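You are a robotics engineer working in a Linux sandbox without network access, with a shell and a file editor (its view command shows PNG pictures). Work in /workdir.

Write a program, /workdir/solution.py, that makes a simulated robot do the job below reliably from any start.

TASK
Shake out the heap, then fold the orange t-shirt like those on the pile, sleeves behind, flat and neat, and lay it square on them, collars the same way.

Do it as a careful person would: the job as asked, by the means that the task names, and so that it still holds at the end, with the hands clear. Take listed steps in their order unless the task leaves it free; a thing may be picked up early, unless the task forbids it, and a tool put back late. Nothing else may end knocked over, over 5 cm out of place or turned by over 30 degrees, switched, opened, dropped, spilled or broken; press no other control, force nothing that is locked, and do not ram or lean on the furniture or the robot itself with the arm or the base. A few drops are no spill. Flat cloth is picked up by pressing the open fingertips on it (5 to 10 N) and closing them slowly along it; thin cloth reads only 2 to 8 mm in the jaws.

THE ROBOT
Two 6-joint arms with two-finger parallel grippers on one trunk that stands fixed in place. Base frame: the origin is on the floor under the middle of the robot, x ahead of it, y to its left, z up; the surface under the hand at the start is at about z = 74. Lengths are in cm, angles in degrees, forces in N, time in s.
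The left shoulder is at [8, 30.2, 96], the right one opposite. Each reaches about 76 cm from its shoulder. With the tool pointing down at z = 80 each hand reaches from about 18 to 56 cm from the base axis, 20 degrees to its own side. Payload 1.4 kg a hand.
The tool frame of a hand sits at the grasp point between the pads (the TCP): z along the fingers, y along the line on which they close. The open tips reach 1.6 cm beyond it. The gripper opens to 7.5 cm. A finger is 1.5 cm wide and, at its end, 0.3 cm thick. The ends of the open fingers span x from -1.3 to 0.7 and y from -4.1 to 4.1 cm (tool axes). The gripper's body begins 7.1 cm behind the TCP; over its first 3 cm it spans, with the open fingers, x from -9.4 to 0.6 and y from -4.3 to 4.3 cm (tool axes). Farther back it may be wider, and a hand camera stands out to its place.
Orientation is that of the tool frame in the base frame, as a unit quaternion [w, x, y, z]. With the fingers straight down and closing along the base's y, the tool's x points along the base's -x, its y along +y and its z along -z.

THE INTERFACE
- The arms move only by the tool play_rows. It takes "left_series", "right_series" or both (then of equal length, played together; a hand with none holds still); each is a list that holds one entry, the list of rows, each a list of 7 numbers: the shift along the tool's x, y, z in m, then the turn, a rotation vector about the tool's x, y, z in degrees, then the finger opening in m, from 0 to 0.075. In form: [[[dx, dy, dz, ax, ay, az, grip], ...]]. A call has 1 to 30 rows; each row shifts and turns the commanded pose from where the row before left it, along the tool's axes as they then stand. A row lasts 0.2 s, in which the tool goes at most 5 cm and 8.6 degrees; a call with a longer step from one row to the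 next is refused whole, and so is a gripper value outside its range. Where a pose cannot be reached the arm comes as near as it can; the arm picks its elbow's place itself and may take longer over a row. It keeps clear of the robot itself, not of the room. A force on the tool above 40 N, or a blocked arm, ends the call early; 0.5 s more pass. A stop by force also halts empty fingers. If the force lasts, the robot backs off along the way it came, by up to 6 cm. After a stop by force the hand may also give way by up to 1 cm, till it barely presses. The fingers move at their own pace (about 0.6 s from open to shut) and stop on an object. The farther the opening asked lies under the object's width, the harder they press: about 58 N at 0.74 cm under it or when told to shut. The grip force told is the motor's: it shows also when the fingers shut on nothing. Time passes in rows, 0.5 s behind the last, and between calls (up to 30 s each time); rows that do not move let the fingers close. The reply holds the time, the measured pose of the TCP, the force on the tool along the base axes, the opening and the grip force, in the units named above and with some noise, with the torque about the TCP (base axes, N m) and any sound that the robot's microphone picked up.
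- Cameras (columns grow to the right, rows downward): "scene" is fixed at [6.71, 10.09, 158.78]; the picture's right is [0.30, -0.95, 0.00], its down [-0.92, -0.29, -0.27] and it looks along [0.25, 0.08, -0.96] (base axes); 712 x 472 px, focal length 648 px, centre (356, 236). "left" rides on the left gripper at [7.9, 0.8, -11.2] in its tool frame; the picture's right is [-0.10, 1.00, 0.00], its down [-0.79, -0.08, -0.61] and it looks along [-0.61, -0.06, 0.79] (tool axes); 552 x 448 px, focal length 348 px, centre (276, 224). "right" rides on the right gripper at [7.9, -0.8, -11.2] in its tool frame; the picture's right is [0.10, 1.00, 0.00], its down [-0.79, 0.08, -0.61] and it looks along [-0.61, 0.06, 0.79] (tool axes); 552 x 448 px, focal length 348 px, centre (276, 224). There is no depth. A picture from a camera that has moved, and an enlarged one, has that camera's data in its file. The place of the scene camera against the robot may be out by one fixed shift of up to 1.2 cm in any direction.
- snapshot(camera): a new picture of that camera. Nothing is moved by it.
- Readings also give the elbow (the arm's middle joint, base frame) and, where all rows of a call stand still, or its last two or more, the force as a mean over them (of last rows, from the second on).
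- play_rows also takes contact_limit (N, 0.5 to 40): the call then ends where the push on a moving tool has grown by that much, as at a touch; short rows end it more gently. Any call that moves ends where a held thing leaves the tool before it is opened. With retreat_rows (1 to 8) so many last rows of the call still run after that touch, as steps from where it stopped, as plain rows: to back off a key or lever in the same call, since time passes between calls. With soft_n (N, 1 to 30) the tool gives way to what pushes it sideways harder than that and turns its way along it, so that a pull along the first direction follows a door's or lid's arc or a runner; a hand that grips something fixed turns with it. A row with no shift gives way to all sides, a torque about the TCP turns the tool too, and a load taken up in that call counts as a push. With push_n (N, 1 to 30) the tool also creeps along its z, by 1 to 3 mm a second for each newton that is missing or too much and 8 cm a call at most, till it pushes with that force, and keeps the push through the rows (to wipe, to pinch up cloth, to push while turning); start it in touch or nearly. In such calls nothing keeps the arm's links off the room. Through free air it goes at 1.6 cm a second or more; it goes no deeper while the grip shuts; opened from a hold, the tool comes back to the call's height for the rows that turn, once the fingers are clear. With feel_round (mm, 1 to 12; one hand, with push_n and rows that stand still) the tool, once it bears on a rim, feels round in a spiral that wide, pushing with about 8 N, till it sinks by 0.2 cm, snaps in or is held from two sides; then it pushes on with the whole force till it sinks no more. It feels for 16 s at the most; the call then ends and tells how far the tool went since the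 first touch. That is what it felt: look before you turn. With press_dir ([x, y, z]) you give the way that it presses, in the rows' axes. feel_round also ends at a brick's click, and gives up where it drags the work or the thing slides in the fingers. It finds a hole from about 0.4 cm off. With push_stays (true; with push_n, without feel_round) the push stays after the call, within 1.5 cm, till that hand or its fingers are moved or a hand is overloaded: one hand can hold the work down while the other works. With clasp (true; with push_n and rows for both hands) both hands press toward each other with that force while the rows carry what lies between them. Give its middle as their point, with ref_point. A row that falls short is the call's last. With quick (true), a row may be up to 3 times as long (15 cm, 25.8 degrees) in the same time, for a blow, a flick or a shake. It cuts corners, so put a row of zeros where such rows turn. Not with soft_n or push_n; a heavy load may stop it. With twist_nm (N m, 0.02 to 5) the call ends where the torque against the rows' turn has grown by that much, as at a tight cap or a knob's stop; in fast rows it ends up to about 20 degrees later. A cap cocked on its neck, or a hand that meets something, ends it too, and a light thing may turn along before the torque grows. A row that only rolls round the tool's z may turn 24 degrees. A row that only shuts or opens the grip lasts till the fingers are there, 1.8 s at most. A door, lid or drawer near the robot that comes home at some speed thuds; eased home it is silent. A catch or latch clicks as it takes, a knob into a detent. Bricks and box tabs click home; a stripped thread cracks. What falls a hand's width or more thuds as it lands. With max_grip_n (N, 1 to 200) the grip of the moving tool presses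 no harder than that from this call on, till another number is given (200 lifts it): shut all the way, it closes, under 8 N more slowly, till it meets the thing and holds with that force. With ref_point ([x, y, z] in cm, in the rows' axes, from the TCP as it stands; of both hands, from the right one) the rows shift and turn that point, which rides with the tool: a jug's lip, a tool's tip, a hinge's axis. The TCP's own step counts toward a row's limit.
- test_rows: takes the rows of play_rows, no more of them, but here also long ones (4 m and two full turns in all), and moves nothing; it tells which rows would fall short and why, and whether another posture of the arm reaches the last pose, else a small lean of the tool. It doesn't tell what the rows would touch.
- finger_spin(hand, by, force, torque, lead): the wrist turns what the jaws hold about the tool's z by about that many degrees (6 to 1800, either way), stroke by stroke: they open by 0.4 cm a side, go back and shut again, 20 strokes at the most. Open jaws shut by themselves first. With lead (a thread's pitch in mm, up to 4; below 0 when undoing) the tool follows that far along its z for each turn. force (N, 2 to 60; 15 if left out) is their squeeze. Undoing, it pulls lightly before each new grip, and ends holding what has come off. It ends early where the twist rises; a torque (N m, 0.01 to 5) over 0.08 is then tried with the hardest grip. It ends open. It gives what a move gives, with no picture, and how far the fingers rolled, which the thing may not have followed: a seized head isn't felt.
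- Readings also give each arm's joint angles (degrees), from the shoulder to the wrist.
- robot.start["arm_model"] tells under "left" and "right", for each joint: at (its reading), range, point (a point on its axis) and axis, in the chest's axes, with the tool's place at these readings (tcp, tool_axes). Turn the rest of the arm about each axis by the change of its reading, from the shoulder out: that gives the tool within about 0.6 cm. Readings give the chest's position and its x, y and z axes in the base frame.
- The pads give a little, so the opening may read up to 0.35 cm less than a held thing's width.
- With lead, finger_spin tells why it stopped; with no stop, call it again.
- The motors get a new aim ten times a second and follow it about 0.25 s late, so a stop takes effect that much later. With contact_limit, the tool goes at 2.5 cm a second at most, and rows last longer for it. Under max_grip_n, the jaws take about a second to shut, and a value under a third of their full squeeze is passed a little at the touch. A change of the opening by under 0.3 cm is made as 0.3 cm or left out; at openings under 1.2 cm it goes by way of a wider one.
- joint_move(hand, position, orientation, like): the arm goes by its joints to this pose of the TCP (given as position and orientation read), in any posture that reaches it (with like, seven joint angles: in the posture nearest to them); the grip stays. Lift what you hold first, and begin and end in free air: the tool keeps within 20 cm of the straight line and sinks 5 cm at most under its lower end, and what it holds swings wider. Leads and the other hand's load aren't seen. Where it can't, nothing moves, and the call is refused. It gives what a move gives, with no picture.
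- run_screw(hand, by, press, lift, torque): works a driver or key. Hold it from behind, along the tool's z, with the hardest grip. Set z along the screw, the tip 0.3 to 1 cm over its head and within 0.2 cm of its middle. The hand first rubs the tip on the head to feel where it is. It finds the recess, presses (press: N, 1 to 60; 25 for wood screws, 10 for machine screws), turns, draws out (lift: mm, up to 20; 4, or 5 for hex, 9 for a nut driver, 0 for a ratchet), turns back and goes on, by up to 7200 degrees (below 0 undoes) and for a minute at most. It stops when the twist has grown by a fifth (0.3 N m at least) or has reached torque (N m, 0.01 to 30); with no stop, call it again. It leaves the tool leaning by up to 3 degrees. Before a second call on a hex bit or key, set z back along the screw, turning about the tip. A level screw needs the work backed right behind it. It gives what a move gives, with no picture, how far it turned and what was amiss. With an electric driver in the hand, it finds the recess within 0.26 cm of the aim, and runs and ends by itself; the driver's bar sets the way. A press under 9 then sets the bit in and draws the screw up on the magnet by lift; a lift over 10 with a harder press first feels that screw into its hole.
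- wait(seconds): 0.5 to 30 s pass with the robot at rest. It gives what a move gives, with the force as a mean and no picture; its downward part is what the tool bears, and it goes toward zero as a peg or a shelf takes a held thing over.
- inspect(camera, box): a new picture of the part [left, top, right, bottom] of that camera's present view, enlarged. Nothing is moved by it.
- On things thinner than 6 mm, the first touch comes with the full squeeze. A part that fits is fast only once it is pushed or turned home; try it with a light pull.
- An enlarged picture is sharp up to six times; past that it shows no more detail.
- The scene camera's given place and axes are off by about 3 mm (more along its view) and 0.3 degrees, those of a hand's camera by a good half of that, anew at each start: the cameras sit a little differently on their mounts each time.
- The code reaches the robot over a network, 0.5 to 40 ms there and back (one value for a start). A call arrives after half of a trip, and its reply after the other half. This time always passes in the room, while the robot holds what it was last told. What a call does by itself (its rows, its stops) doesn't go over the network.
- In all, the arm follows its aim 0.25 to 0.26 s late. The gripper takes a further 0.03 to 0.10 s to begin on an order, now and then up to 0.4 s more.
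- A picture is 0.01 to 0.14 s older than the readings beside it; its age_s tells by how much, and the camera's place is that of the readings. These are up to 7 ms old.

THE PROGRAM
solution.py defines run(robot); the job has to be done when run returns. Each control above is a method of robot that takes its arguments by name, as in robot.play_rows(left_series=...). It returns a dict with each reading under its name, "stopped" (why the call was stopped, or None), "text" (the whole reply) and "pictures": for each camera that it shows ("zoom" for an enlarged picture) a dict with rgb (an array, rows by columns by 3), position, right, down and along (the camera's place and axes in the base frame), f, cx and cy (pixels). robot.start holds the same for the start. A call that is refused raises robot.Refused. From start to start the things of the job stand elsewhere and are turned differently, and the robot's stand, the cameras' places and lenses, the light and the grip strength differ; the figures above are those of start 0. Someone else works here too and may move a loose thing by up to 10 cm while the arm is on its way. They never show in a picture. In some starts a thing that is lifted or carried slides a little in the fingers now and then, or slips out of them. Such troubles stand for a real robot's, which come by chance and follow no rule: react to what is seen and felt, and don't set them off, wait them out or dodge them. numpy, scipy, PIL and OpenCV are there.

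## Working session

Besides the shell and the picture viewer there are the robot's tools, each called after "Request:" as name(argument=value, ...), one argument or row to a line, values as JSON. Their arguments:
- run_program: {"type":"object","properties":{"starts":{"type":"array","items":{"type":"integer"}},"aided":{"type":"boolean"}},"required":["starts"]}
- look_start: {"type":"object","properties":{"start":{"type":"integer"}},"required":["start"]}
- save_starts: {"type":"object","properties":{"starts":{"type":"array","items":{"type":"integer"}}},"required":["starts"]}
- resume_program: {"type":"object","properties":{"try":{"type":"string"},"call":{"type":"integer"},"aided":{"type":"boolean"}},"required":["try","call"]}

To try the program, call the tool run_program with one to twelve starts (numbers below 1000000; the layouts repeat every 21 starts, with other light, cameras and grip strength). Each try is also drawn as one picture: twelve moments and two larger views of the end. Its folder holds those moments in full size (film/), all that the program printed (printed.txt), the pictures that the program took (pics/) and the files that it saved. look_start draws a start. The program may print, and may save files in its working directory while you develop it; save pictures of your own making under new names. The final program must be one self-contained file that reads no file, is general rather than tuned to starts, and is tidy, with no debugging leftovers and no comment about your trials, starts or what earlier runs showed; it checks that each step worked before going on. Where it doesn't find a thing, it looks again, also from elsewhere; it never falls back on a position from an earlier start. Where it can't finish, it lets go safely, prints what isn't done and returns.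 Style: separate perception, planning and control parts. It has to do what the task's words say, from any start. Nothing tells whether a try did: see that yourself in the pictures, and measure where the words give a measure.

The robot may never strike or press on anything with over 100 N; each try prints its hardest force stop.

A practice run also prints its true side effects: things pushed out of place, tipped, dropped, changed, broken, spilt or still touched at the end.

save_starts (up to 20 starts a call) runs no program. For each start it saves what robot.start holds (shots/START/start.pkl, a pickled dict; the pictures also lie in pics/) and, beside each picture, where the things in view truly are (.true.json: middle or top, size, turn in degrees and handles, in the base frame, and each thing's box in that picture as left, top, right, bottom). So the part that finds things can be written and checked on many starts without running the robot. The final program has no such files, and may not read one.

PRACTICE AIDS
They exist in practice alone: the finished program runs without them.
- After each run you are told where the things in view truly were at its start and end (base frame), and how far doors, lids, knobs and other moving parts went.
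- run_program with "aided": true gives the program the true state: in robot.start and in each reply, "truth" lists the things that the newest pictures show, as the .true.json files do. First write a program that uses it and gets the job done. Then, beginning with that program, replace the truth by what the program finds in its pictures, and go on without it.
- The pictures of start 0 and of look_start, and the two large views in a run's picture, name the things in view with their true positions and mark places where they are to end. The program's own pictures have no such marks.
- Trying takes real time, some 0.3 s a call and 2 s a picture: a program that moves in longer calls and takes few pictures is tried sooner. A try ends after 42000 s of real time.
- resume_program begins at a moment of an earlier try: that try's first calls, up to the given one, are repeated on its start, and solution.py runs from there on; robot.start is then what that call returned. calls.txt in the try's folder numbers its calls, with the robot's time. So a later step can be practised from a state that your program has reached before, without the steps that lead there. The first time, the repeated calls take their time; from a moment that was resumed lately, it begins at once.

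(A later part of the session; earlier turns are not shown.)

```bash
cd /workdir && cat src/c_shirt.py src/d_planning.py
```

```text
HALO = 0.6  # how far an outline lies outside the cloth's true edge


def near_edge(views):
    """How far ahead the table begins in front of the robot."""
    points = at_height(np.stack(np.mgrid[8:32:0.5, -8:44:2], -1), TABLE)
    cloth, wood, grey = sum(view.evidence(points) for view in views)
    return np.median(points[np.cumsum(cloth + wood - grey, 0).argmin(0), 0, 0])


def find_dot(views, near, height):
    """The middle of the pale disc that is printed on the shirt's chest, if it shows near this spot."""
    offsets = np.stack(np.mgrid[-32:33, -32:33], -1) * 0.5
    points, radius = at_height(near + offsets, height), norm(offsets[22:-22, 22:-22])
    core, ring = (np.float32(part / part.sum()) for part in (radius < 2.4, (radius > 3.5) & (radius < 4.8)))
    found = []
    for view in views:
        blue, cloth, free = (view.sample(image, points) for image in (np.log(view.rgb[..., 2] + 14), view.cloth, view.free))
        inside, round_it = (cv2.filter2D(blue * free, -1, part) / (cv2.filter2D(free, -1, part) + 1e-3) for part in (core, ring))
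        score = ((inside - round_it) * (cv2.filter2D(cloth, -1, ring) > 0.4) * (cv2.filter2D(free, -1, core) > 0.9)
                 * (view.steepness(points) > 0.45) * (norm(offsets) < 11))
        note("dot", score.max(), points.reshape(-1, 3)[score.argmax()])
        if score.max() > 0.55:
            found.append(points[score > 0.85 * score.max()].mean(0)[:2])
    return np.median(found, 0) if found else None


def knit_heading(view, near, height):
    """The way in which the knit's ribs, and so the shirt's length, run round a place; None if they don't show."""
    offsets = np.stack(np.mgrid[-60:61, -60:61], -1) * 0.2
    points = at_height(near.origin + offsets, height)
    weight = (cv2.erode(view.sample(view.cloth, points), np.ones((5, 5))) > 0.6) * ramp(norm(offsets), 12, 6)
    shade = view.sample(view.shade, points)
    spectrum = np.abs(np.fft.fft2(np.clip(shade - blur(shade, 4), -0.04, 0.04) * weight, (1024, 1024)))
    headings = near.heading + np.arange(-25, 25.1, 0.5)
    waves = towards(headings + 90)[..., None] / np.arange(1.1, 1.45, 0.02) * 0.2 * 1024
    strength = spectrum[tuple(waves.round().astype(int))].max(1)
    note("knit", headings[strength.argmax()], strength.max() / (np.median(strength) + 1e-9))
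    return headings[strength.argmax()] if strength.max() > 4 * np.median(strength) else None


def straight_line(along, across):
    """Offset and slant of the line that most of these points follow, and how far they stray from it."""
    fit = least_squares(lambda p: across - p[0] - p[1] * along, (np.median(across), 0.0), loss="cauchy", f_scale=0.5)
    return fit.x[0], np.degrees(np.arctan(fit.x[1])), np.percentile(np.abs(fit.fun), 85)


class Outline:
    """The patch that the loose shirt covers, seen from above at some height."""

    def __init__(self, views, pile, height=TABLE + 0.6):
        points, self.views = at_height(GRID, height), views
        cloth, other = np.zeros((2,) + GRID.shape[:2])
        for view in views:
            colours = view.evidence(points) * (view.off_pile(points, pile, FOLDED_SIZE + 2.5, BOARD_TOP, PILE_TOP) > 0)
            cloth, other = cloth + colours[0], other + colours[1] + 0.5 * colours[2]
        self.seen = cloth + other > 0.15
        mask = np.uint8(self.seen & (blur(cloth - other, 0.3 / CELL) > 0))
        mask = cv2.morphologyEx(cv2.morphologyEx(mask, cv2.MORPH_OPEN, disc(0.75)), cv2.MORPH_CLOSE, disc(0.75))
        labels, count = ndimage.label(mask)
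        sizes = np.bincount(labels[(GRID[..., 0] > 16) & (GRID[..., 0] < 75)], minlength=count + 1)[1:]
        if not count or sizes.max() * CELL ** 2 < 40:
            raise Trouble("the shirt is not in sight")
        self.mask = ndimage.binary_fill_holes(labels == sizes.argmax() + 1)
        self.spots = GRID[self.mask]
        contour = max(cv2.findContours(np.uint8(self.mask), cv2.RETR_EXTERNAL, cv2.CHAIN_APPROX_NONE)[0], key=len)[:, 0]
        self.rim = GRID[contour[:, 1], contour[:, 0]]
        note("outline", self)

    def inward(self, spot, radius=6.0):
        """The direction in which the cloth lies from a spot on its rim."""
        return unit(self.spots[norm(self.spots - spot) < radius].mean(0) - spot)

    def tip(self, direction, near=None):
        """The point of the cloth that juts out farthest in a direction; with near, within a hand's breadth of that."""
        rim = self.rim if near is None else self.rim[norm(self.rim - near) < 7]
        if not len(rim):
            raise Trouble("a corner of the shirt is not where it was put")
        reach = rim @ direction
        front = rim[reach > reach.max() - 0.4]
        return front[norm(front - np.median(front, 0)).argmin()]

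    def front_width(self):
        """How wide the cloth is within a hand's length of its nearest point."""
        return np.ptp(self.spots[self.spots[:, 0] < self.spots[:, 0].min() + 12, 1])

    def hem(self):
        """The two ends, left one first, of a straight edge of the hem's length that faces the robot, or None."""
        front = self.rim[self.rim[:, 0] < self.rim[:, 0].min() + 24]
        best, least = None, 0.75
        for slant in range(-30, 31, 5):
            place = Place(vec(0, 0), slant)
            u, v = place.local(front).T
            near = u < u.min() + 9
            left, right = (front[near][(SIGN[side] * 0.8 * v - u)[near].argmax()] for side in SIDES)
            place, width = Place((left + right) / 2, bearing(left - right) - 90), norm(left - right)
            u, v = place.local(self.spots).T
            edge = np.array([u[np.abs(v - part * width) < 1].min(initial=9) for part in np.linspace(-0.45, 0.45, 15)])
            body = np.mean([np.ptp(v[np.abs(u - depth) < 0.5]) if (np.abs(u - depth) < 0.5).any() else 0 for depth in (5, 10)])
            misfit = max(abs(width - 44) / 7, np.abs(edge).max() / 4.5, abs(body - width) / 8, abs(place.heading) / 25)
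            if misfit < least:
                best, least = (left, right), misfit
        note("hem", best, least)
        return best

    def ends(self, place, lines):
        """Where the cloth begins and ends along a place's axis, on lines at these distances to its left."""
        u, v = place.local(self.spots).T
        strips = [u[np.abs(v - line) < 0.5] for line in lines]
        if not all(len(strip) for strip in strips):
            raise Trouble("the shirt does not lie where it was put")
        return np.array([(strip.min() + HALO, strip.max() - HALO) for strip in strips]).T

    def sides(self, place, lines):
        """The cloth's right and left edges on lines across a place's axis."""
        return self.ends(place.moved(angle=90), -np.asarray(lines))

    def body(self, place):
        """For a shirt spread out from this place: its frame at the middle of the hem, and its width if it lies flat."""
        lines = np.arange(5.0, 33)
        for _ in range(2):
            right, left = self.sides(place, lines)
            offset, slant, _ = straight_line(lines, (left + right) / 2)
            place = place.moved(0, offset, slant)
        hem = self.ends(place, np.linspace(-18, 18, 13))[0]
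        right, left = self.sides(place, lines)
        width = np.median((left - right)[-9:])
        note("body", place, width, np.percentile(left - right, 15), np.round(hem, 1), np.round(right[::3], 1), np.round(left[::3], 1))
        flat = abs(width - HEM_WIDTH) < 2 and np.percentile(left - right, 15) > HEM_WIDTH - 4 and np.ptp(np.sort(hem)[2:-2]) < 4
        return place.moved(np.median(hem), np.median((left + right)[-9:]) / 2), width if flat else None

    def top_half(self, place):
        """For a shirt folded across: its frame, from the middle of the fold toward the collar, and its length and width."""
        lines = np.linspace(-18, 18, 19)
        offset, slant, stray = straight_line(lines, self.ends(place, lines)[0])
        place = place.moved(offset, 0, -slant)
        right, left = np.median(self.sides(place, np.arange(2.0, 6)), 1)
        place = place.moved(0, (left + right) / 2)
        far = self.ends(place, lines)[1]
        note("top", place, stray, left - right, np.round(far, 1))
        return place, far[4:-4].max(), left - right
# ------------------------------------------------------------------ planning

OPEN = 0.075
PRESS = 7.0
PUSH_HEIGHT = TABLE + 0.2
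SLIDING_RADIUS = 19.0
PINCH_REACH = 57.5
HAND_CAMERA = {side: (vec(7.9, 0.8 * sign, -11.2), np.array([[-0.1 * sign, 1, 0], [-0.79, -0.08 * sign, -0.61],
                                                             [-0.61, -0.06 * sign, 0.79]])) for side, sign in SIGN.items()}
SHUT_TIP = np.array([[x, y, TIP] for x in (0.7, -1.3) for y in (0.3, -0.3)])
FINGER_FLANKS = np.array([[x, y, -3.0] for x in (0.7, -2.3) for y in (1.8, -1.8)])

Pinch = namedtuple("Pinch", "spot deeper closing slack yaw height", defaults=(90.0, None, TABLE))
Pinch.__doc__ = "Where to pinch, the shift for a second try, the line to close along and its leeway, and the tool's preferred yaw."


class Path:
    """A way for one hand, built piece by piece; the n-th pieces of two hands' paths are played together."""

    PARTS = np.linspace(0, 1, 17)[1:, None]

    def __init__(self, side, point, frame, grip):
        self.side = side
        self.points, self.frames, self.grips, self.rows = point[None], frame[None], vec(grip), vec(0)

    @property
    def end(self):
        return self.points[-1]

    def _extend(self, points, frames, grip, rows):
        count = len(self.PARTS)
        self.points, self.frames = np.concatenate([self.points, points]), np.concatenate([self.frames, frames])
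        self.grips = np.append(self.grips, np.full(count, self.grips[-1] if grip is None else grip))
        self.rows = np.append(self.rows, np.full(count, rows / count))
        return self

    def line(self, point, frame=None, grip=None, rows=0, fit=True):
        """Go straight, in at least this many rows; with fit, the tool is turned where the arm's limits call for it."""
        start, point = self.frames[-1], np.asarray(point, float)
        frame = start if frame is None else frame
        spin = Rotation.from_matrix(start.T @ (fit_frame(self.side, point, frame) if fit else frame)).as_rotvec()
        points = self.end + self.PARTS * (point - self.end)
        frames = start @ Rotation.from_rotvec(self.PARTS * spin).as_matrix()
        return self._extend(points, fit_frames(self.side, points, frames) if fit else frames, grip, rows)

    def swing(self, point, frame, grip=None):
        """Go by turning each joint evenly, no lower than the lower end."""
        first, _ = solve_arm(self.side, self.end, self.frames[-1])
        last, _ = solve_arm(self.side, point, fit_frame(self.side, point, frame))
        chain, frames = arm_chain(self.side, first + self.PARTS * (last - first))
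        points = chain[:, -1] + (1 - self.PARTS) * (self.end - arm_chain(self.side, first)[0][-1])
        points[:, 2] = np.maximum(points[:, 2], min(self.end[2], point[2]))
        return self._extend(points, fit_frames(self.side, points, frames), grip, 0)

    def rise(self, height):
        return self.line(self.end + max(0, height - self.end[2]) * UP, fit=False)

    def stay(self, rows, grip=None):
        """Hold still; while the fingers move the hand creeps up, as rows at rest would wait for them."""
        return self.line(self.end + (0 if grip is None else 0.15 * rows) * UP, None, grip, rows, False)


def sample_paths(paths, speed, turn_rate):
    """Cut paths into rows of at most this length and turn: for each hand a list of (point, frame, grip)."""
    effort = np.zeros(max(len(path.points) for path in paths))
    for path in paths:
        steps = np.max([norm(np.diff(path.points, axis=0)) / speed, path.rows[1:],
                        angle_between(path.frames[1:], path.frames[:-1]) / turn_rate], 0)
        effort[1:len(steps) + 1] = np.maximum(effort[1:len(steps) + 1], steps)
    clock = np.cumsum(effort + 1e-6)
    ticks = np.linspace(clock[0], clock[-1], max(1, int(np.ceil(clock[-1] - 0.02))) + 1)[1:]
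    poses = {}
    for path in paths:
        index = np.minimum(np.interp(ticks, clock, np.arange(len(clock))), len(path.points) - 1)
        low = np.minimum(index.astype(int), len(path.points) - 2)
        part = (index - low)[:, None]
        spin = Rotation.from_matrix(np.swapaxes(path.frames[low], 1, 2) @ path.frames[low + 1]).as_rotvec()
        poses[path.side] = list(zip(path.points[low] + part * (path.points[low + 1] - path.points[low]),
                                    path.frames[low] @ Rotation.from_rotvec(part * spin).as_matrix(),
                                    path.grips[np.round(index).astype(int)]))
    return poses


def leaning(side, point):
    """The most upright tool frame that reaches a point."""
    tilt = np.arange(-25, 125, 2.5)
    frames = tool_frame(heading_of(side, point), 90 - tilt)
    short = np.maximum(2 - margins(side, np.tile(point, (len(tilt), 1)), frames).min(-1), 0)
    return frames[(np.abs(tilt) + 30 * short).argmin()]


def parked(side):
    """A pose that leaves the scene camera's view of the table free."""
    point = at_height(shoulder(side)[:2] + 26 * towards(62 * SIGN[side]), 100)
    return point, leaning(side, point)


def way(side, *points):
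    """Poses for one hand through these points, its tool as upright as it can be."""
    return {side: [(point, leaning(side, point)) for point in points]}


class Ridge(namedtuple("Ridge", "half twists", defaults=((0.0, 0.0),))):
    """The line of cloth between the hands: half its length, and each tool's yaw against the way that it faces."""

    def wider(self, by):
        return self._replace(half=self.half + by / 2)

    def options(self, side, point, heading, tilt, before):
        """Poses at a point, tilted forward about this far, in which the hand is clear of the cloth that hangs from it."""
        forward, outward, twist = (grid.ravel() for grid in np.meshgrid(np.arange(-60, 131, 5), np.arange(-48, 49, 8), (-20, 0, 20)))
        frames = turn(1, -forward) @ turn(0, SIGN[side] * outward) @ tool_frame(self.twists[SIDES.index(side)] + twist, 90)
        hull = np.delete(HAND_HULL, (1, 2), 0)
        u, v, z = np.moveaxis(in_tool(np.zeros(3), frames, hull[:, :3]), -1, 0)
        fouling = 0.7 - (np.sqrt(u ** 2 + np.maximum(SIGN[side] * v, 0) ** 2 + np.maximum(z, 0) ** 2) - hull[:, 3]).min(-1)
        frames = turn(2, heading) @ frames
        points = point - TIP * (frames[:, :, 2] + UP)
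        cost = (np.hypot(forward - tilt, outward) + 0.2 * np.maximum(outward - 8, 0) + 0.6 * np.abs(twist) + 10 * np.maximum(fouling, 0)
                + 30 * np.maximum(2 - margins(side, points, frames).min(-1), 0))
        if before:
            cost += 0.01 * angle_between(frames, before[-1][1]) ** 2
        best = cost.argsort()[:30]
        return points[best], frames[best], cost[best]

    def way(self, place, steps):
        """Poses for both hands through steps (u, height[, forward tilt[, right hand higher by]]) along a place's axis."""
        poses = {side: [] for side in SIDES}
        for step in steps:
            u, height, tilt, slope = (*step, 0.0, 0.0)[:4]
            half = np.sqrt(self.half ** 2 - slope ** 2 / 4)
            chosen, _ = apart({side: self.options(side, at_height(place.spot(u, sign * half), height - sign * slope / 2),
                                                  place.heading, tilt, poses[side]) for side, sign in SIGN.items()})
            for side in SIDES:
                poses[side].append(chosen[side])
        return poses


def apart(options, lifted=()):
    """The cheapest pair of the hands' (points, frames, costs) that keeps the arms apart, also with some hands lifted; and their gap."""
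    (left, left_frames, left_cost), (right, right_frames, right_cost) = options[LEFT], options[RIGHT]
    gap = np.min([clearance((left[:, None] + lift * (LEFT in lifted) * UP, left_frames[:, None]),
                            (right[None] + lift * (RIGHT in lifted) * UP, right_frames[None])) for lift in {0, 8 * bool(lifted)}], 0)
    cost = left_cost[:, None] + right_cost + 30 * np.maximum(0, 3.5 - gap)
    i, j = np.unravel_index(cost.argmin(), cost.shape)
    return {LEFT: (left[i], left_frames[i]), RIGHT: (right[j], right_frames[j])}, gap[i, j]


def viewpoint(side, spots, other):
    """The pose from which the hand's camera sees most of these spots steeply, past the fingers and without glare."""
    radius, swing, height, tilt, twist = (grid.ravel() for grid in np.meshgrid(
        np.arange(22, 50, 5), np.arange(-45, 46, 11.25), (97, 103, 109), (-8, 0, 10, 20, 30), np.arange(-100, 101, 25)))
    heading = heading_of(side, spots.mean(0)) + swing
    points = shoulder(side) * vec(1, 1, 0) + np.column_stack([(radius * towards(heading)).T, height])
    frames = turn(2, heading) @ turn(1, -tilt) @ tool_frame(twist, 90)
    good = reachable(side, points, frames)
    points, frames, twist = points[good], frames[good], twist[good]
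    mount, axes = HAND_CAMERA[side]
    rays = at_height(spots, TABLE + 2) - in_tool(points, frames, mount[None])
    right, down, along = np.moveaxis(rays @ frames @ axes.T, -1, 0)
    right, down = np.abs(right) / np.maximum(along, 0.1), down / np.maximum(along, 0.1)
    free = (right < 0.7) & (down > -0.56) & (down < 0.28) & (right > 0.08 + 0.6 * (down + 0.17))
    score = (free * ramp(-unit(rays)[..., 2], 0.5, 0.8) * (1 - 0.6 * glare(rays))).mean(1) - 0.0005 * np.abs(twist)
    best = score.argsort()[::-1][:200]
    poses = {side: (points[best], frames[best]), OTHER[side]: other[:2]}
    best = best[(clearance(poses[LEFT], poses[RIGHT]) > 5).argmax()]
    return points[best], frames[best]


def pinch_options(side, pinch):
    """Poses with the open fingertips pressed down round the spot, and what each costs; the best come first."""
    heading = heading_of(side, pinch.spot)
    yaw, pitch = (grid.ravel() for grid in np.meshgrid(heading + np.arange(-115, 116, 10), np.arange(45, 121, 7.5)))
    twist = np.abs(wrap(2 * (yaw - pinch.closing - 90)) / 2)
    frames = tool_frame(yaw, pitch)
    points = at_height(pinch.spot, pinch.height) - TIP * frames[:, :, 2]
    good = reachable(side, points - UP, frames) & reachable(side, points + 5 * UP, frames) & (twist <= pinch.slack + 5)
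    cost = twist * min(1, 30 / pinch.slack) + 0.6 * np.abs(pitch - 90) + 0.1 * np.abs(wrap(yaw - heading))
    if pinch.yaw is not None:
        cost += np.maximum(0, np.abs(wrap(yaw - pinch.yaw)) - 20)
    best = [k for k in cost.argsort() if good[k]][:60]
    if not best or radius_of(side, pinch.spot) > PINCH_REACH + 3:
        raise Trouble("the cloth lies out of reach")
    return points[best], frames[best], cost[best]


def plan_pinches(pinches, resting):
    """Poses for one or two pinches at once that keep the arms apart; a hand without one stays at its resting pose."""
    options = {side: pinch_options(side, pinches[side]) if side in pinches
               else (resting[side][0][None], resting[side][1][None], vec(0)) for side in SIDES}
    chosen, gap = apart(options, pinches)
    if gap < 1:
        raise Trouble("the arms would meet")
    return {side: chosen[side] for side in pinches}


def after_push(origin, heading, push):
    """Where pushes (place on the edge, inward normal and travel, in the pile's axes) take a pile that slides evenly."""
    spot, normal, travel = push[..., :2], push[..., 2:4], push[..., 4]
    lever = spot[..., 0] * normal[..., 1] - spot[..., 1] * normal[..., 0]
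    shift = travel / (1 + (lever / SLIDING_RADIUS) ** 2)
    angle = np.degrees(shift * lever / SLIDING_RADIUS ** 2)
    return origin + (shift * np.sinc(angle / 360))[..., None] * turned(normal, heading + angle / 2), heading + angle


def push_cost(origin, heading, push):
    """How awkward these pushes are for the right arm."""
    cost = 1.5 + 0.03 * push[..., 4]
    for part in (0, 1):
        centre, angle = after_push(origin, heading, push * (1, 1, 1, 1, part))
        normal = turned(push[..., 2:4], angle)
        spot = centre + turned(push[..., :2], angle) - 4 * (1 - part) * normal
        outward = (unit(spot - shoulder(RIGHT)[:2]) * normal).sum(-1)
        radius = radius_of(RIGHT, spot)
        excess = np.max([radius - np.interp(outward, (-0.8, -0.1), (54, 58)), 19 - radius, 21 - spot[..., 0]], 0)
        cost = cost + 0.5 * np.maximum(excess, 0) ** 2
    return cost


def lay_strain(origin, heading):
    """How far the arms would have to overreach to lay the shirt on a pile at these places, or it crowds the work."""
    def spot(u, v):
        return origin + turned(vec(u, v), heading)

    near_right, near_left, root = spot(-17, -14.3), spot(-17, 15.5), shoulder(RIGHT)[:2]
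    beside_arm = ((near_right - root) * turned(unit(spot(10, -14.3) - root), 90)).sum(-1)
    excess = np.stack([radius_of(LEFT, near_right) - np.interp(heading, (-45, -20), (62, 57)), 24 - near_right[..., 0],
                       radius_of(RIGHT, spot(10, 15)) - 70, radius_of(RIGHT, near_left) - 50, near_left[..., 1] - 1,
                       12 - beside_arm])
    return (np.maximum(excess, 0) ** 2).sum(0) / 6


def plan_push(pile, misfit):
    """The first of up to three pushes that lower the misfit of the pile's place most cheaply; None if none pays."""
    pushes = np.array([[*(BOARD_SIZE / 2 * (part * np.abs(normal[::-1]) - normal)), *normal, travel]
                       for normal in np.array([(1, 0), (-1, 0), (0, 1), (0, -1)]) for part in np.linspace(-0.84, 0.84, 9)
                       for travel in (2, 3.5, *range(5, 36, 2))])
    origin, heading, spent, first = pile.origin[None], vec(pile.heading), vec(0), None
    least, best = misfit(origin, heading)[0], None
    for _ in range(3):
        spent = (spent[:, None] + push_cost(origin[:, None], heading[:, None], pushes)).ravel()
        origin, heading = after_push(origin[:, None], heading[:, None], pushes)
        origin, heading = origin.reshape(-1, 2), heading.ravel()
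        first = np.arange(len(pushes)) if first is None else np.repeat(first, len(pushes))
        left_over = misfit(origin, heading)
        if (spent + left_over).min() < least:
            least, best = (spent + left_over).min(), pushes[first[(spent + left_over).argmin()]]
        keep = (spent + 0.5 * np.sqrt(left_over)).argsort()[:150]
        origin, heading, spent, first = origin[keep], heading[keep], spent[keep], first[keep]
    return best


def push_poses(pile, push):
    """Steadily turning poses in which the shut fingertips lead along a push, low on the board's edge."""
    yaw, ahead, across = (grid.ravel() for grid in np.meshgrid(np.arange(-180, 180, 10), *[np.arange(-48, 49, 6)] * 2))
    frames = turn(1, ahead) @ turn(0, across) @ tool_frame(yaw, 90)
    lean = np.degrees(np.arccos(-frames[:, 2, 2]))
    corners, flanks = (in_tool(np.zeros(3), frames, outline) for outline in (SHUT_TIP, FINGER_FLANKS))
    total, steps = None, []
    for part in np.linspace(0, 1, 2 + int(push[4] / 4)):
        place = Place(*after_push(pile.origin, pile.heading, push * (1, 1, 1, 1, part)))
        inward = at_height(push[2:4] @ place.axes, 0)
        lead = np.exp(6 * corners @ inward)
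        touch = (corners * lead[..., None]).sum(1) / lead.sum(1)[:, None]
        below = touch[:, 2] - corners[..., 2].min(1)
        points = at_height(place.spot(*push[:2]), PUSH_HEIGHT) - touch + below[:, None] * UP
        room = np.minimum(margins(RIGHT, points + 2 * inward, frames).min(-1),
                          margins(RIGHT, points - 4 * inward - 4 * UP, frames)[:, :-1].min(-1) + 2)
        cost = (0.1 * lean + 10 * below + 15 * np.maximum((flanks @ inward).max(-1) - touch @ inward + 0.6, 0)
                + 6 * np.maximum(3 - room, 0))
        keep = cost.argsort()[:300]
        cost, before = cost[keep], None
        if steps:
            ways = total + 0.04 * angle_between(frames[keep][:, None], steps[-1][1]) ** 2
            cost, before = cost + ways.min(1), ways.argmin(1)
        total = cost
        steps.append((points[keep], frames[keep], inward, before))
    note("push cost", total.min() / len(steps))
    k, chosen = total.argmin(), []
    for points, frames, inward, before in steps[::-1]:
        chosen.insert(0, (points[k], frames[k], inward))
        k = before[k] if before is not None else k
    return chosen
```

```bash
cd /workdir && cat src/e_control.py
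```

```text
# ------------------------------------------------------------------ control


class Arms:
    """Drives both hands and keeps track of what they were last told."""

    def __init__(self, robot):
        self.robot, self.state = robot, robot.start
        self.command = {side: (*self.pose(side), OPEN) for side in SIDES}

    def pose(self, side):
        w, x, y, z = self.state[side + "_orientation"]
        return vec(*self.state[side + "_position"]), Rotation.from_quat([x, y, z, w]).as_matrix()

    def gap(self, side):
        return self.state[side + "_finger_gap"]

    def holds(self, side):
        return self.command[side][2] == 0 and self.gap(side) > 0.07

    def holders(self):
        return [side for side in SIDES if self.holds(side)]

    def path(self, side):
        return Path(side, *self.command[side])

    def play(self, poses, **options):
        """Play one row for each (point, frame, grip); a call that ends early is a Trouble."""
        for first in range(0, len(next(iter(poses.values()))), 30):
            series, before = {}, dict(self.command)
            for side, steps in poses.items():
                rows = []
                for point, frame, grip in steps[first:first + 30]:
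                    origin, axes, _ = self.command[side]
                    spin = Rotation.from_matrix(axes.T @ frame).as_rotvec(degrees=True)
                    rows.append([*map(float, axes.T @ (point - origin) / 100), *map(float, spin), round(float(grip), 4)])
                    self.command[side] = (point, frame, grip)
                series[side + "_series"] = [rows]
            note("check", self, poses, first)
            try:
                self.state = self.robot.play_rows(**series, **options)
            except self.robot.Refused as refusal:
                self.command = before
                raise Trouble(f"a move was refused: {refusal}")
            note("moved", self, poses)
            if self.state["stopped"] or "out of reach" in self.state["text"]:
                for side in poses:
                    self.command[side] = (*self.pose(side), self.command[side][2])
                raise Trouble(f"a move ended early: {self.state['stopped'] or 'out of reach'}")

    def follow(self, paths, speed=4.6):
        """Play paths together at this many cm a row."""
        if speed > 5:
            self.play(sample_paths(list(paths), speed, 2 * speed), quick=True)
        else:
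            self.play(sample_paths(list(paths), speed, 8))

    def travel(self, goals, grip=None, low=None):
        """Swing free hands to their poses, one after the other if they would meet; then straight down to low."""
        plans = []
        for late in (None, *goals):
            paths = {}
            for side in SIDES:
                path = paths[side] = self.path(side)
                path.rise(min(85, goals[side][0][2]) if side in goals else 0)
                for its_turn in (side != late, side == late):
                    path.swing(*goals[side], grip) if its_turn and side in goals else path.stay(0)
            gap = clearance(*[(paths[side].points, paths[side].frames) for side in SIDES])[len(Path.PARTS):].min()
            plans.append((gap, paths))
            if gap > 2.5:
                break
        paths = max(plans, key=lambda plan: plan[0])[1]
        if low is not None:
            for side in goals:
                paths[side].stay(0.7).line(*low[side], rows=2, fit=False)
        self.follow([paths[side] for side in goals], speed=8)

    def hover(self, pinches, opening):
        """Bring the open fingers just over the places to pinch; gives the poses at which they touch the table."""
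        poses = plan_pinches(pinches, self.command)
        self.travel({side: (point + 8 * UP, frame) for side, (point, frame) in poses.items()}, opening,
                    {side: (point + 2 * UP, frame) for side, (point, frame) in poses.items()})
        return poses

    def press_and_close(self, poses, force=PRESS):
        """Press the open fingertips on the cloth and shut them along it."""
        paths = []
        for side, (point, frame) in poses.items():
            point = point - at_height(0.4 * towards(heading_of(side, point)), 0)
            path = self.path(side).line(point, frame, rows=2, fit=False)
            paths.append(path.line(*braced(side, point, frame, -force * UP), rows=3, fit=False).stay(1).stay(3, 0))
        self.follow(paths)

    def pinch(self, pinches):
        """Pinch the cloth with one hand or both; a hand that catches nothing tries once more, deeper inside."""
        for _ in range(2):
            poses = self.hover(pinches, 0.045)
            note("hover", self, pinches)
            self.press_and_close(poses)
            pinches = {side: pinch._replace(spot=pinch.spot + pinch.deeper) for side, pinch in pinches.items() if not self.holds(side)}
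            if not pinches:
                return
            self.let_go(pinches)
        raise Trouble("the fingers caught no cloth")

    def let_go(self, sides=SIDES):
        """Open the fingers a little, then lift them off the cloth."""
        paths = [self.path(side).stay(2, max(0.03, self.command[side][2])) for side in sides]
        self.follow([path.line(path.end + max(0, min(7, 110 - path.end[2])) * UP) for path in paths])

    def span(self):
        """How far apart the hands' fingertips are."""
        left, right = (self.pose(side)[0] + TIP * self.command[side][1][:, 2] for side in SIDES)
        return norm(left - right)

    def ridge(self, heading):
        """The ridge that the hands hold now, if it faces this way."""
        return Ridge(self.span() / 2, tuple(wrap(yaw_of(self.command[side][1]) - heading) for side in SIDES))

    def carry(self, ways, speed=4.6, rest=0):
        """Take what the hands hold through these poses, then rest some rows."""
        paths = []
        for side, poses in ways.items():
            path = self.path(side).rise(TABLE + 3)
            for pose in poses:
                path.line(*pose)
            paths.append(path.stay(rest))
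        self.follow(paths, speed)

    def whip(self, ways):
        """Throw what the hands hold through these poses, one quick row for each."""
        rows = {side: [] for side in ways}
        for side, poses in ways.items():
            _, frame, grip = self.command[side]
            for point, wanted in poses:
                spin = Rotation.from_matrix(frame.T @ wanted).as_rotvec(degrees=True)
                frame = frame @ Rotation.from_rotvec(spin * min(1, 20 / max(norm(spin), 1e-6)), degrees=True).as_matrix()
                rows[side].append((point, frame, grip))
        self.play(rows, quick=True)

    def tauten(self, ridge, place, height):
        """Draw the hands apart till the cloth holds them back; gives the ridge at its own length."""
        while ridge.half < 41 and 2 * ridge.half - self.span() < 2.4:
            ridge = ridge.wider(3.6)
            self.carry(ridge.way(place, [(0, height)]), speed=1.8)
        note("taut", 2 * ridge.half, self.span())
        return ridge.wider(-1.3 * (2 * ridge.half - self.span()))

    def _feel_table(self, point, frame):
        """Touch down with the right hand's shut fingertips; gives how far below their reading they really are."""
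        point = point + (TABLE - in_tool(point, frame, SHUT_TIP)[:, 2].min()) * UP
        self.travel({RIGHT: (point + 13 * UP, frame)}, 0.0, {RIGHT: (point + 4 * UP, frame)})
        self.follow([self.path(RIGHT).line(*braced(RIGHT, point, frame, -1.5 * UP), rows=6, fit=False).stay(1)])
        sag = in_tool(*self.pose(RIGHT), SHUT_TIP)[:, 2].min() - TABLE
        note("sag", sag)
        return np.clip(sag, -0.3, 0.2)

    def push_pile(self, pile, push):
        """Push the pile by its board with the right hand, keeping the fingertips just off the table."""
        poses = push_poses(pile, push)
        point, frame, inward = poses[0]
        sag = self._feel_table(point - 4 * inward, frame)
        ways = [(point - 2.5 * inward, frame)] + [(point + inward * min(step, 1), frame)
                                                  for step, (point, frame, inward) in enumerate(poses)]
        raised = 0.0
        for point, frame in ways:
            self.follow([self.path(RIGHT).line(point + (sag + raised) * UP, frame, rows=2, fit=False)], speed=1.8)
            note("step", raised, {RIGHT: self.pose(RIGHT)[0] - point - sag * UP})
            raised += 0.7 * np.clip(point[2] + sag - self.pose(RIGHT)[0][2], -1, 1)
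        path, inward = self.path(RIGHT), poses[-1][2]
        self.follow([path.line(path.end - 3.5 * inward + 0.8 * UP, rows=2, fit=False).line(path.end - inward + 12 * UP)])


class Eyes:
    """Takes pictures, and remembers how each camera renders the table."""

    def __init__(self, robot, arms):
        self.robot, self.arms, self.wood_colours = robot, arms, {}

    def _view(self, camera, picture):
        hand = (*self.arms.pose(camera), self.arms.gap(camera)) if camera in SIDES else None
        view = View(picture, hand, self.wood_colours.get(camera))
        self.wood_colours[camera] = view.wood_colour
        note("view", camera, picture, view)
        return view

    def look(self, *cameras):
        """A view from each camera, and a closer, darker one where part of the table is burnt out."""
        views = []
        for camera in cameras:
            view = self._view(camera, self.robot.snapshot(camera=camera)["pictures"][camera])
            views.append(view)
            box = view.burnt_box()
            if box:
                views.append(self._view(camera, self.robot.inspect(camera=camera, box=box)["pictures"]["zoom"]))
        return views

    def look_at(self, spots):
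        """Views of some spots for each hand named, from a pose made for them."""
        goals = {}
        for side in spots:
            goals[side] = viewpoint(side, spots[side], goals.get(OTHER[side], self.arms.command[OTHER[side]]))
        self.arms.travel(goals, 0.0)
        return self.look(*spots)
```

```bash
cd /workdir && cat src/f_task.py
```

```text
# ------------------------------------------------------------------ the job

MIDDLE = 16.0  # the y along which the shirt is spread out
BENCH = Place(vec(37, 33), -38.0)  # where it lies between its two folds
HEM_TO_DOT, DOT_TO_FOLD = 45.5, 15.2
# Ways of the hands, as (distance along the lay, height[, forward tilt]).
WHIP = [(45.5, 143.5), (34.5, 144.5), (30.5, 149.5), (42.5, 146.5), (53.5, 137.5), (66.5, 135.5), (61.5, 145), (62.5, 143),
        (62.5, 128.5), (57, 117), (48.5, 106), (40, 96)]
CROSS_LAY = [(32, 108), (26, 103.5), (2, 81, 15), (-1, 77.3, 25)]
SIDE_LAY = [(7, 120), (9.5, 117.7), (17, 109.5), (13, 106), (-11.3, 86, 20), (-14.3, 82.2, 30)]


class Job:
    def __init__(self, robot):
        self.arms = Arms(robot)
        self.eyes = Eyes(robot, self.arms)
        self.pile = self.home = self.edge = self.newest = None
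        self.on_pile = False

    # ---- looking

    def park(self, sides=SIDES):
        self.arms.travel({side: parked(side) for side in sides}, 0.045)

    def outline(self, height=TABLE + 0.6):
        return Outline(self.eyes.look("scene"), self.pile, height)

    def survey(self, place, length):
        """Views of the shirt where it lies on a place, with the hands' cameras for what the fixed one misses."""
        self.park()
        views = self.eyes.look("scene")
        spots = np.array([place.spot(u, v) for u in np.linspace(-2, length, 9) for v in np.linspace(-26, 26, 9)])
        for side in SIDES:
            unseen = sum(view.evidence(at_height(spots, TABLE)[None]).sum(0)[0] for view in views) < 0.15
            if unseen.sum() > 2:
                views += self.eyes.look_at({side: spots[unseen]})
        return views

    # ---- the pile

    def locate_pile(self, guess=None):
        """Look over the pile, and again from elsewhere as long as it isn't seen well; gives the views."""
        self.arms.travel({side: parked(side) for side in SIDES}, 0.0)
        views = self.eyes.look("scene")
        self.edge = self.edge or near_edge(views)
        searched = [Place(shoulder(RIGHT)[:2] + 40 * towards(heading), 0.0) for heading in (-5, -55, 40)]
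        place = guess or searched.pop(0)
        for _ in range(5):
            spots = np.array([place.spot(u, v) for u in np.linspace(-20, 20, 7) for v in np.linspace(-17, 17, 6)])
            unseen = np.abs(cloth_vote(views, at_height(spots, TABLE + 2)[None])[0]) < 0.6
            views += self.eyes.look_at({RIGHT: np.concatenate([spots, spots[unseen], spots[unseen]])})
            pile, quality = find_pile(views, guess)
            note("pile", pile, quality)
            if quality > 0.5:
                self.pile = pile
                return views
            guess, place = None, pile if quality > 0.25 or not searched else searched.pop(0)
        raise Trouble("the pile was not found")

    def move_pile(self, misfit):
        """Slide the pile about as long as that makes its place fit better."""
        for _ in range(5):
            push = plan_push(self.pile, misfit)
            if push is None:
                break
            expected = Place(*after_push(self.pile.origin, self.pile.heading, push))
            note("push", push, expected, misfit(*expected))
            try:
                self.arms.push_pile(self.pile, push)
            except Trouble as trouble:
                note("TROUBLE push", trouble)
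                self.arms.follow([self.arms.path(RIGHT).rise(TABLE + 14)])
                expected = self.pile
            self.locate_pile(expected)

    def restore_pile(self):
        """Slide the pile back to where it stood."""
        home = self.home
        if home is not None:
            self.locate_pile(self.pile)
            self.move_pile(lambda origin, heading: (norm(origin - home.origin) / 1.5) ** 2 + (wrap(heading - home.heading) / 3.5) ** 2)
            self.home = None if norm(self.pile.origin - home.origin) < 3 else home

    # ---- shaking out

    def take_tip(self, side, outline, tip):
        """Pinch the cloth just inside a point of its rim."""
        inward = outline.inward(tip)
        self.arms.pinch({side: Pinch(tip + 2.2 * inward, 1.8 * inward, bearing(inward))})

    def pick_up(self):
        """Take the shirt by its rim, wherever that is within easy reach; gives the hand that holds it."""
        self.park()
        if self.on_pile:
            self.on_pile = False
            self.arms.pinch({RIGHT: Pinch(self.pile.spot(-11), 4 * self.pile.axes[0], self.pile.heading + 90, height=PILE_TOP)})
            self.arms.carry(way(RIGHT, self.arms.command[RIGHT][0] + 35 * UP))
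            return RIGHT
        try:
            outline = self.outline(TABLE + 1.5)
        except Trouble:
            outline = Outline(self.survey(Place(vec(24, MIDDLE), 0.0), 50), self.pile, TABLE + 1.5)
        costs = {side: np.maximum(radius_of(side, outline.rim) - 48, 0) + 2 * np.maximum(self.edge + 11 - outline.rim[:, 0], 0)
                 + 3 * np.maximum(8 - self.pile.outside(outline.rim, BOARD_SIZE), 0) + 0.1 * norm(outline.rim - vec(38, 0))
                 + 3 * (side == LEFT) for side in SIDES}
        side = min(SIDES, key=lambda side: costs[side].min())
        self.take_tip(side, outline, outline.rim[costs[side].argmin()])
        return side

    def leave_to(self, keeper):
        """Leave the shirt to one hand, and take the other away."""
        other = OTHER[keeper]
        if self.arms.holds(other):
            self.arms.carry({**way(keeper, vec(36, 10 + 8 * SIGN[keeper], 112)), **way(other, vec(38, 10 + 22 * SIGN[other], 104))}, speed=6)
        self.arms.let_go([other])
        self.park([other])

    def shake(self, side):
        """Shake the shirt out as it hangs from one hand."""
        top = vec(36, 10 - 4 * SIGN[side], 146)
        self.arms.carry(way(side, self.arms.command[side][0] + 15 * UP, top), speed=8)
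        self.arms.whip(way(side, top - 9 * UP, top, top - 9 * UP, top, top))

    def take_tail(self, holder, length):
        """Shake the shirt, trail it over the table and take its lowest point with the other hand."""
        taker, trail = OTHER[holder], Place(vec(max(34, self.edge + 13), 8), 78 * SIGN[holder])
        self.shake(holder)
        for _ in range(3):
            reach = min(40, length - 18)
            self.arms.carry(way(holder, at_height(trail.spot(-12), min(146, TABLE + length + 12)),
                                at_height(trail.spot(reach), TABLE + max(15, length - reach - 6))), speed=6)
            outline = self.outline()
            tip = outline.tip(-trail.axes[0])
            note("tail", tip)
            if radius_of(taker, tip) < PINCH_REACH - 2 and self.pile.outside(tip, BOARD_SIZE) > 6:
                return self.take_tip(taker, outline, tip)
            length = np.clip(length - trail.local(tip)[0], 35, 90)
        raise Trouble("the shirt's end did not come within reach")

    def hang(self):
        """Lift the shirt between the hands and stretch it; gives its ridge."""
        place, ridge = Place(vec(31, MIDDLE), 0.0), Ridge(np.clip(self.arms.span() - 3, 32, 58) / 2)
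        self.arms.carry(ridge.way(place, [(4, 112), (0, 138)]), speed=6)
        return self.arms.tauten(ridge, place, 138)

    def lay_away(self, ridge):
        """Lay the hanging shirt down with its lowest edge toward the robot, still holding it; gives its outline."""
        place, ridge = Place(vec(max(30, self.edge + 9), MIDDLE), 0.0), ridge.wider(-0.8)
        far, depth = 69 - place.origin[0], np.interp(2 * ridge.half, (45, 60, 70, 75), (66, 58, 51, 46))
        for allowed in (14, 22):
            self.arms.carry(ridge.way(place, [(-2, min(146, TABLE + depth + 9))]), rest=3)
            self.arms.carry(ridge.way(place, [(1, TABLE + depth), (far - 3, TABLE + max(10, depth - 0.9 * (far - 4))), (far, 84)]))
            try:
                outline = self.outline()
                landed = place.local(outline.tip(vec(-1, 0)))[0]
            except Trouble:
                landed = 28
            note("landed", landed)
            if -5.5 < landed < allowed:
                return outline
            depth = np.clip(depth - landed + 2, 24, 66)
        raise Trouble("the shirt's lower edge did not come within reach")

    def take_hem(self, corners):
        """Pinch these two ends of the hem, the first with the left hand."""
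        place = Place(np.mean(corners, 0), bearing(corners[0] - corners[1]) - 90)
        self.arms.pinch({side: Pinch(corner + vec(2.0, -1.5 * SIGN[side]) @ place.axes, vec(1.4, -1.4 * SIGN[side]) @ place.axes,
                                     place.heading + 90, 40, place.heading) for side, corner in zip(SIDES, corners)})

    def take_lowest(self, ridge):
        """Move on to the corner that hangs lowest, or to both ends of the hem if that does."""
        outline = self.lay_away(ridge)
        tip = outline.tip(vec(-1, 0))
        side = LEFT if tip[1] > MIDDLE or radius_of(RIGHT, tip) > PINCH_REACH - 2 else RIGHT
        note("front", outline.front_width())
        if ridge.half < 36 and outline.front_width() > 30:
            side = LEFT
            self.arms.let_go([LEFT])
            self.park([LEFT])
            outline = self.outline()
            corners, tip = outline.hem(), outline.tip(vec(-1, 0))
            if corners:
                self.newest = None
                self.arms.let_go([RIGHT])
                return self.take_hem(corners)
        else:
            self.arms.let_go([side])
        self.take_tip(side, outline, tip)
        if side == self.newest and ridge.half > 32:
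            self.leave_to(side)
        self.newest = None if side == self.newest else side

    def find_hem(self):
        """Shake the shirt out and go from corner to corner till it hangs by both ends of its hem; gives that ridge."""
        failures = 0
        for _ in range(14):
            holders = self.arms.holders()
            try:
                if not holders:
                    first = self.pick_up()
                    self.take_tail(first, 60)
                    self.leave_to(OTHER[first])
                elif len(holders) == 1:
                    self.newest = None
                    self.take_tail(holders[0], 76)
                else:
                    ridge = self.hang()
                    if HEM_WIDTH - 10 < 2 * ridge.half < HEM_WIDTH + 2:
                        return ridge
                    self.take_lowest(ridge)
                failures = 0
            except Trouble as trouble:
                note("TROUBLE hem", trouble)
                failures, holders = failures + 1, self.arms.holders()
                self.leave_to(holders[0]) if holders and failures < 2 else self.put_down()
        raise Trouble("the hem was not found")

    def fling(self, ridge):
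        """Whip the shirt out by its hem and let it land flat, collar away; gives the place of its hem."""
        place, hem = Place(vec(0, MIDDLE), 0.0), max(24, self.edge + 2)
        self.arms.carry(ridge.wider(0.6).way(place, [(57.5, 147)]), rest=3)
        self.arms.whip(ridge.wider(0.6).way(place, WHIP))
        self.arms.carry(ridge.way(place, [(hem + 3, 80), (hem, 77.3)]), speed=3.5)
        self.arms.let_go()
        return place.moved(hem - 1.5)

    def turn_round(self):
        """Swap the ends of the hem between the hands, so that the shirt's other face will come up."""
        ridge, place = Ridge(11.5), Place(vec(max(38, self.edge + 15), 1), -90.0)
        for half, back, angle, height in ((18, 18, 90, 135), (14, 20, 45, 128), (12, 18, 30, 100)):
            self.arms.carry(Ridge(half).way(place.moved(-back, 0, angle), [(0, height)]), speed=6)
        self.arms.carry(ridge.way(place, [(-4, 83), (0, 77.5)]), speed=3.5)
        self.arms.let_go()
        self.park()
        outline = self.outline()
        pinches = {}
        for side, sign in SIGN.items():
            tip = outline.tip(unit(vec(1, -0.5 * sign)) @ place.axes, place.spot(0, -sign * ridge.half))
            inward = outline.inward(tip)
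            pinches[side] = Pinch(tip + 2.2 * inward, 1.8 * inward, bearing(inward))
        self.arms.pinch(pinches)

    def spread(self):
        """Get the shirt to lie flat and face up; gives the line along which to fold it across, and its width."""
        rumpled = 0
        for _ in range(6):
            ridge = self.find_hem()
            place = self.fling(ridge)
            views = self.survey(place, 50)
            outline = Outline(views, self.pile)
            body, width = outline.body(place)
            dot = find_dot(views, body.spot(HEM_TO_DOT), TABLE + 0.4)
            note("spread", body, width, None if dot is None else body.local(dot))
            if width and dot is not None:
                return body.moved(self.fold_distance(views[0], body)), width
            rumpled = 0 if width else rumpled + 1
            self.take_hem([outline.tip(unit(vec(-1, SIGN[side])), place.spot(0, ridge.half * SIGN[side])) for side in SIDES])
            if rumpled % 3 == 2:
                self.leave_to(LEFT)
            elif dot is None:
                self.turn_round()
        raise Trouble("the shirt would not lie flat")

    # ---- folding

    def fold_distance(self, view, body):
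        """How far from the hem the fold has to run: judged by the print, where the fixed camera shows that."""
        dot = find_dot([view], body.spot(HEM_TO_DOT), TABLE + 0.4)
        return (HEM_TO_DOT if dot is None else body.local(dot)[0]) - DOT_TO_FOLD

    def fold_across(self, line, width):
        """Lift the shirt by its side seams on this line, and lay it on the bench with its lower half underneath."""
        self.arms.pinch({side: Pinch(line.spot(0, (width / 2 - 2.2) * sign), -1.3 * sign * line.axes[1], line.heading, 25, line.heading + 80)
                         for side, sign in SIGN.items()})
        ridge = self.arms.ridge(line.heading)
        note("ridge", ridge)
        self.arms.carry(ridge.wider(-1).way(line, [(0, 84), (2, 104)]))
        self.arms.carry(ridge.wider(-1).way(BENCH, [(26, 116)]))
        self.arms.carry(ridge.wider(2.8).way(BENCH, [(33, 112)]), speed=2.5, rest=2)
        self.arms.carry(ridge.wider(2.8).way(BENCH, CROSS_LAY), speed=3.5)
        self.arms.let_go()

    def locate_top(self):
        """The frame of the shirt's top half on the bench, from the middle of the fold toward the collar, if it lies well."""
        views = self.survey(BENCH, 30)
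        fold, length, width = Outline(views, self.pile).top_half(BENCH)
        dot = find_dot(views[:1], fold.spot(DOT_TO_FOLD), TABLE + 0.8)
        dot = find_dot(views, fold.spot(DOT_TO_FOLD), TABLE + 0.8) if dot is None else dot
        heading = knit_heading(views[0], fold.moved(DOT_TO_FOLD), TABLE + 0.8) or fold.heading
        note("half", fold, length, width, heading, None if dot is None else fold.local(dot))
        if (dot is None or norm(fold.local(dot) - vec(DOT_TO_FOLD + 0.8, 0)) > 2.8 or abs(heading - fold.heading) > 6
                or abs(length - FOLDED_SIZE[0]) > 3.5 or abs(width - HEM_WIDTH) > 3.5):
            raise Trouble("the fold across is not neat")
        return Place(dot, heading).moved(-fold.local(dot)[0])

    def take_side_line(self, top):
        """Pinch all layers at both ends of the line along which the right side is to be folded, and lift them."""
        ends, side_line = {LEFT: 1.8, RIGHT: 28.6}, -FOLDED_SIZE[1] / 2
        self.arms.pinch({side: Pinch(top.spot(ends[side], side_line), sign * top.axes[0], top.heading + 90, 20, top.heading)
                         for side, sign in SIGN.items()})
        line = top.moved(np.mean([*ends.values()]), side_line, 90)
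        ridge = self.arms.ridge(line.heading)
        note("ridge", ridge)
        self.arms.carry(ridge.wider(-0.5).way(line, [(0, 84), (4, 100), (6, 122)]), speed=3.5)
        return ridge

    def lay_on_pile(self, ridge):
        """Lay the hanging shirt on the pile, first to the left and then back, so that both sides end up behind it."""
        place = self.pile.moved(-3.1, 0, 90)
        self.arms.carry(ridge.way(place, [(6, 124)]), speed=3.5)
        self.on_pile = True
        self.arms.carry(ridge.wider(3.5).way(place, [(-8, 124)]), speed=2.5, rest=3)
        self.arms.carry(ridge.wider(3.5).way(place, SIDE_LAY), speed=2.5)
        self.arms.let_go()

    def check_packet(self):
        views = self.locate_pile(self.pile)

    def put_down(self):
        """Lay whatever the hands hold in the middle of the table, and let it go."""
        holders, place = self.arms.holders(), Place(vec(44, MIDDLE), 0.0)
        try:
            if len(holders) == 1:
                self.leave_to(holders[0])
            if holders:
                self.on_pile = False
                ways = Ridge(13).way(place, [(0, 132), (0, 86)])
                self.arms.carry({side: ways[side] for side in holders})
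        finally:
            self.arms.let_go()
            self.park()

    def fold(self):
        """One go at the whole job."""
        self.locate_pile(self.pile)
        self.fold_across(*self.spread())
        self.locate_top()
        self.locate_pile(self.pile)
        self.home = self.home or self.pile
        self.move_pile(lay_strain)
        self.lay_on_pile(self.take_side_line(self.locate_top()))
        self.restore_pile()
        self.check_packet()
        self.park()


def run(robot):
    job = Job(robot)
    for _ in range(3):
        try:
            return job.fold()
        except Trouble as trouble:
            print("Not done:", trouble)
            for step in (job.put_down, job.restore_pile, job.park):
                try:
                    step()
                except Trouble as trouble:
                    print("Not tidied up:", trouble)
```

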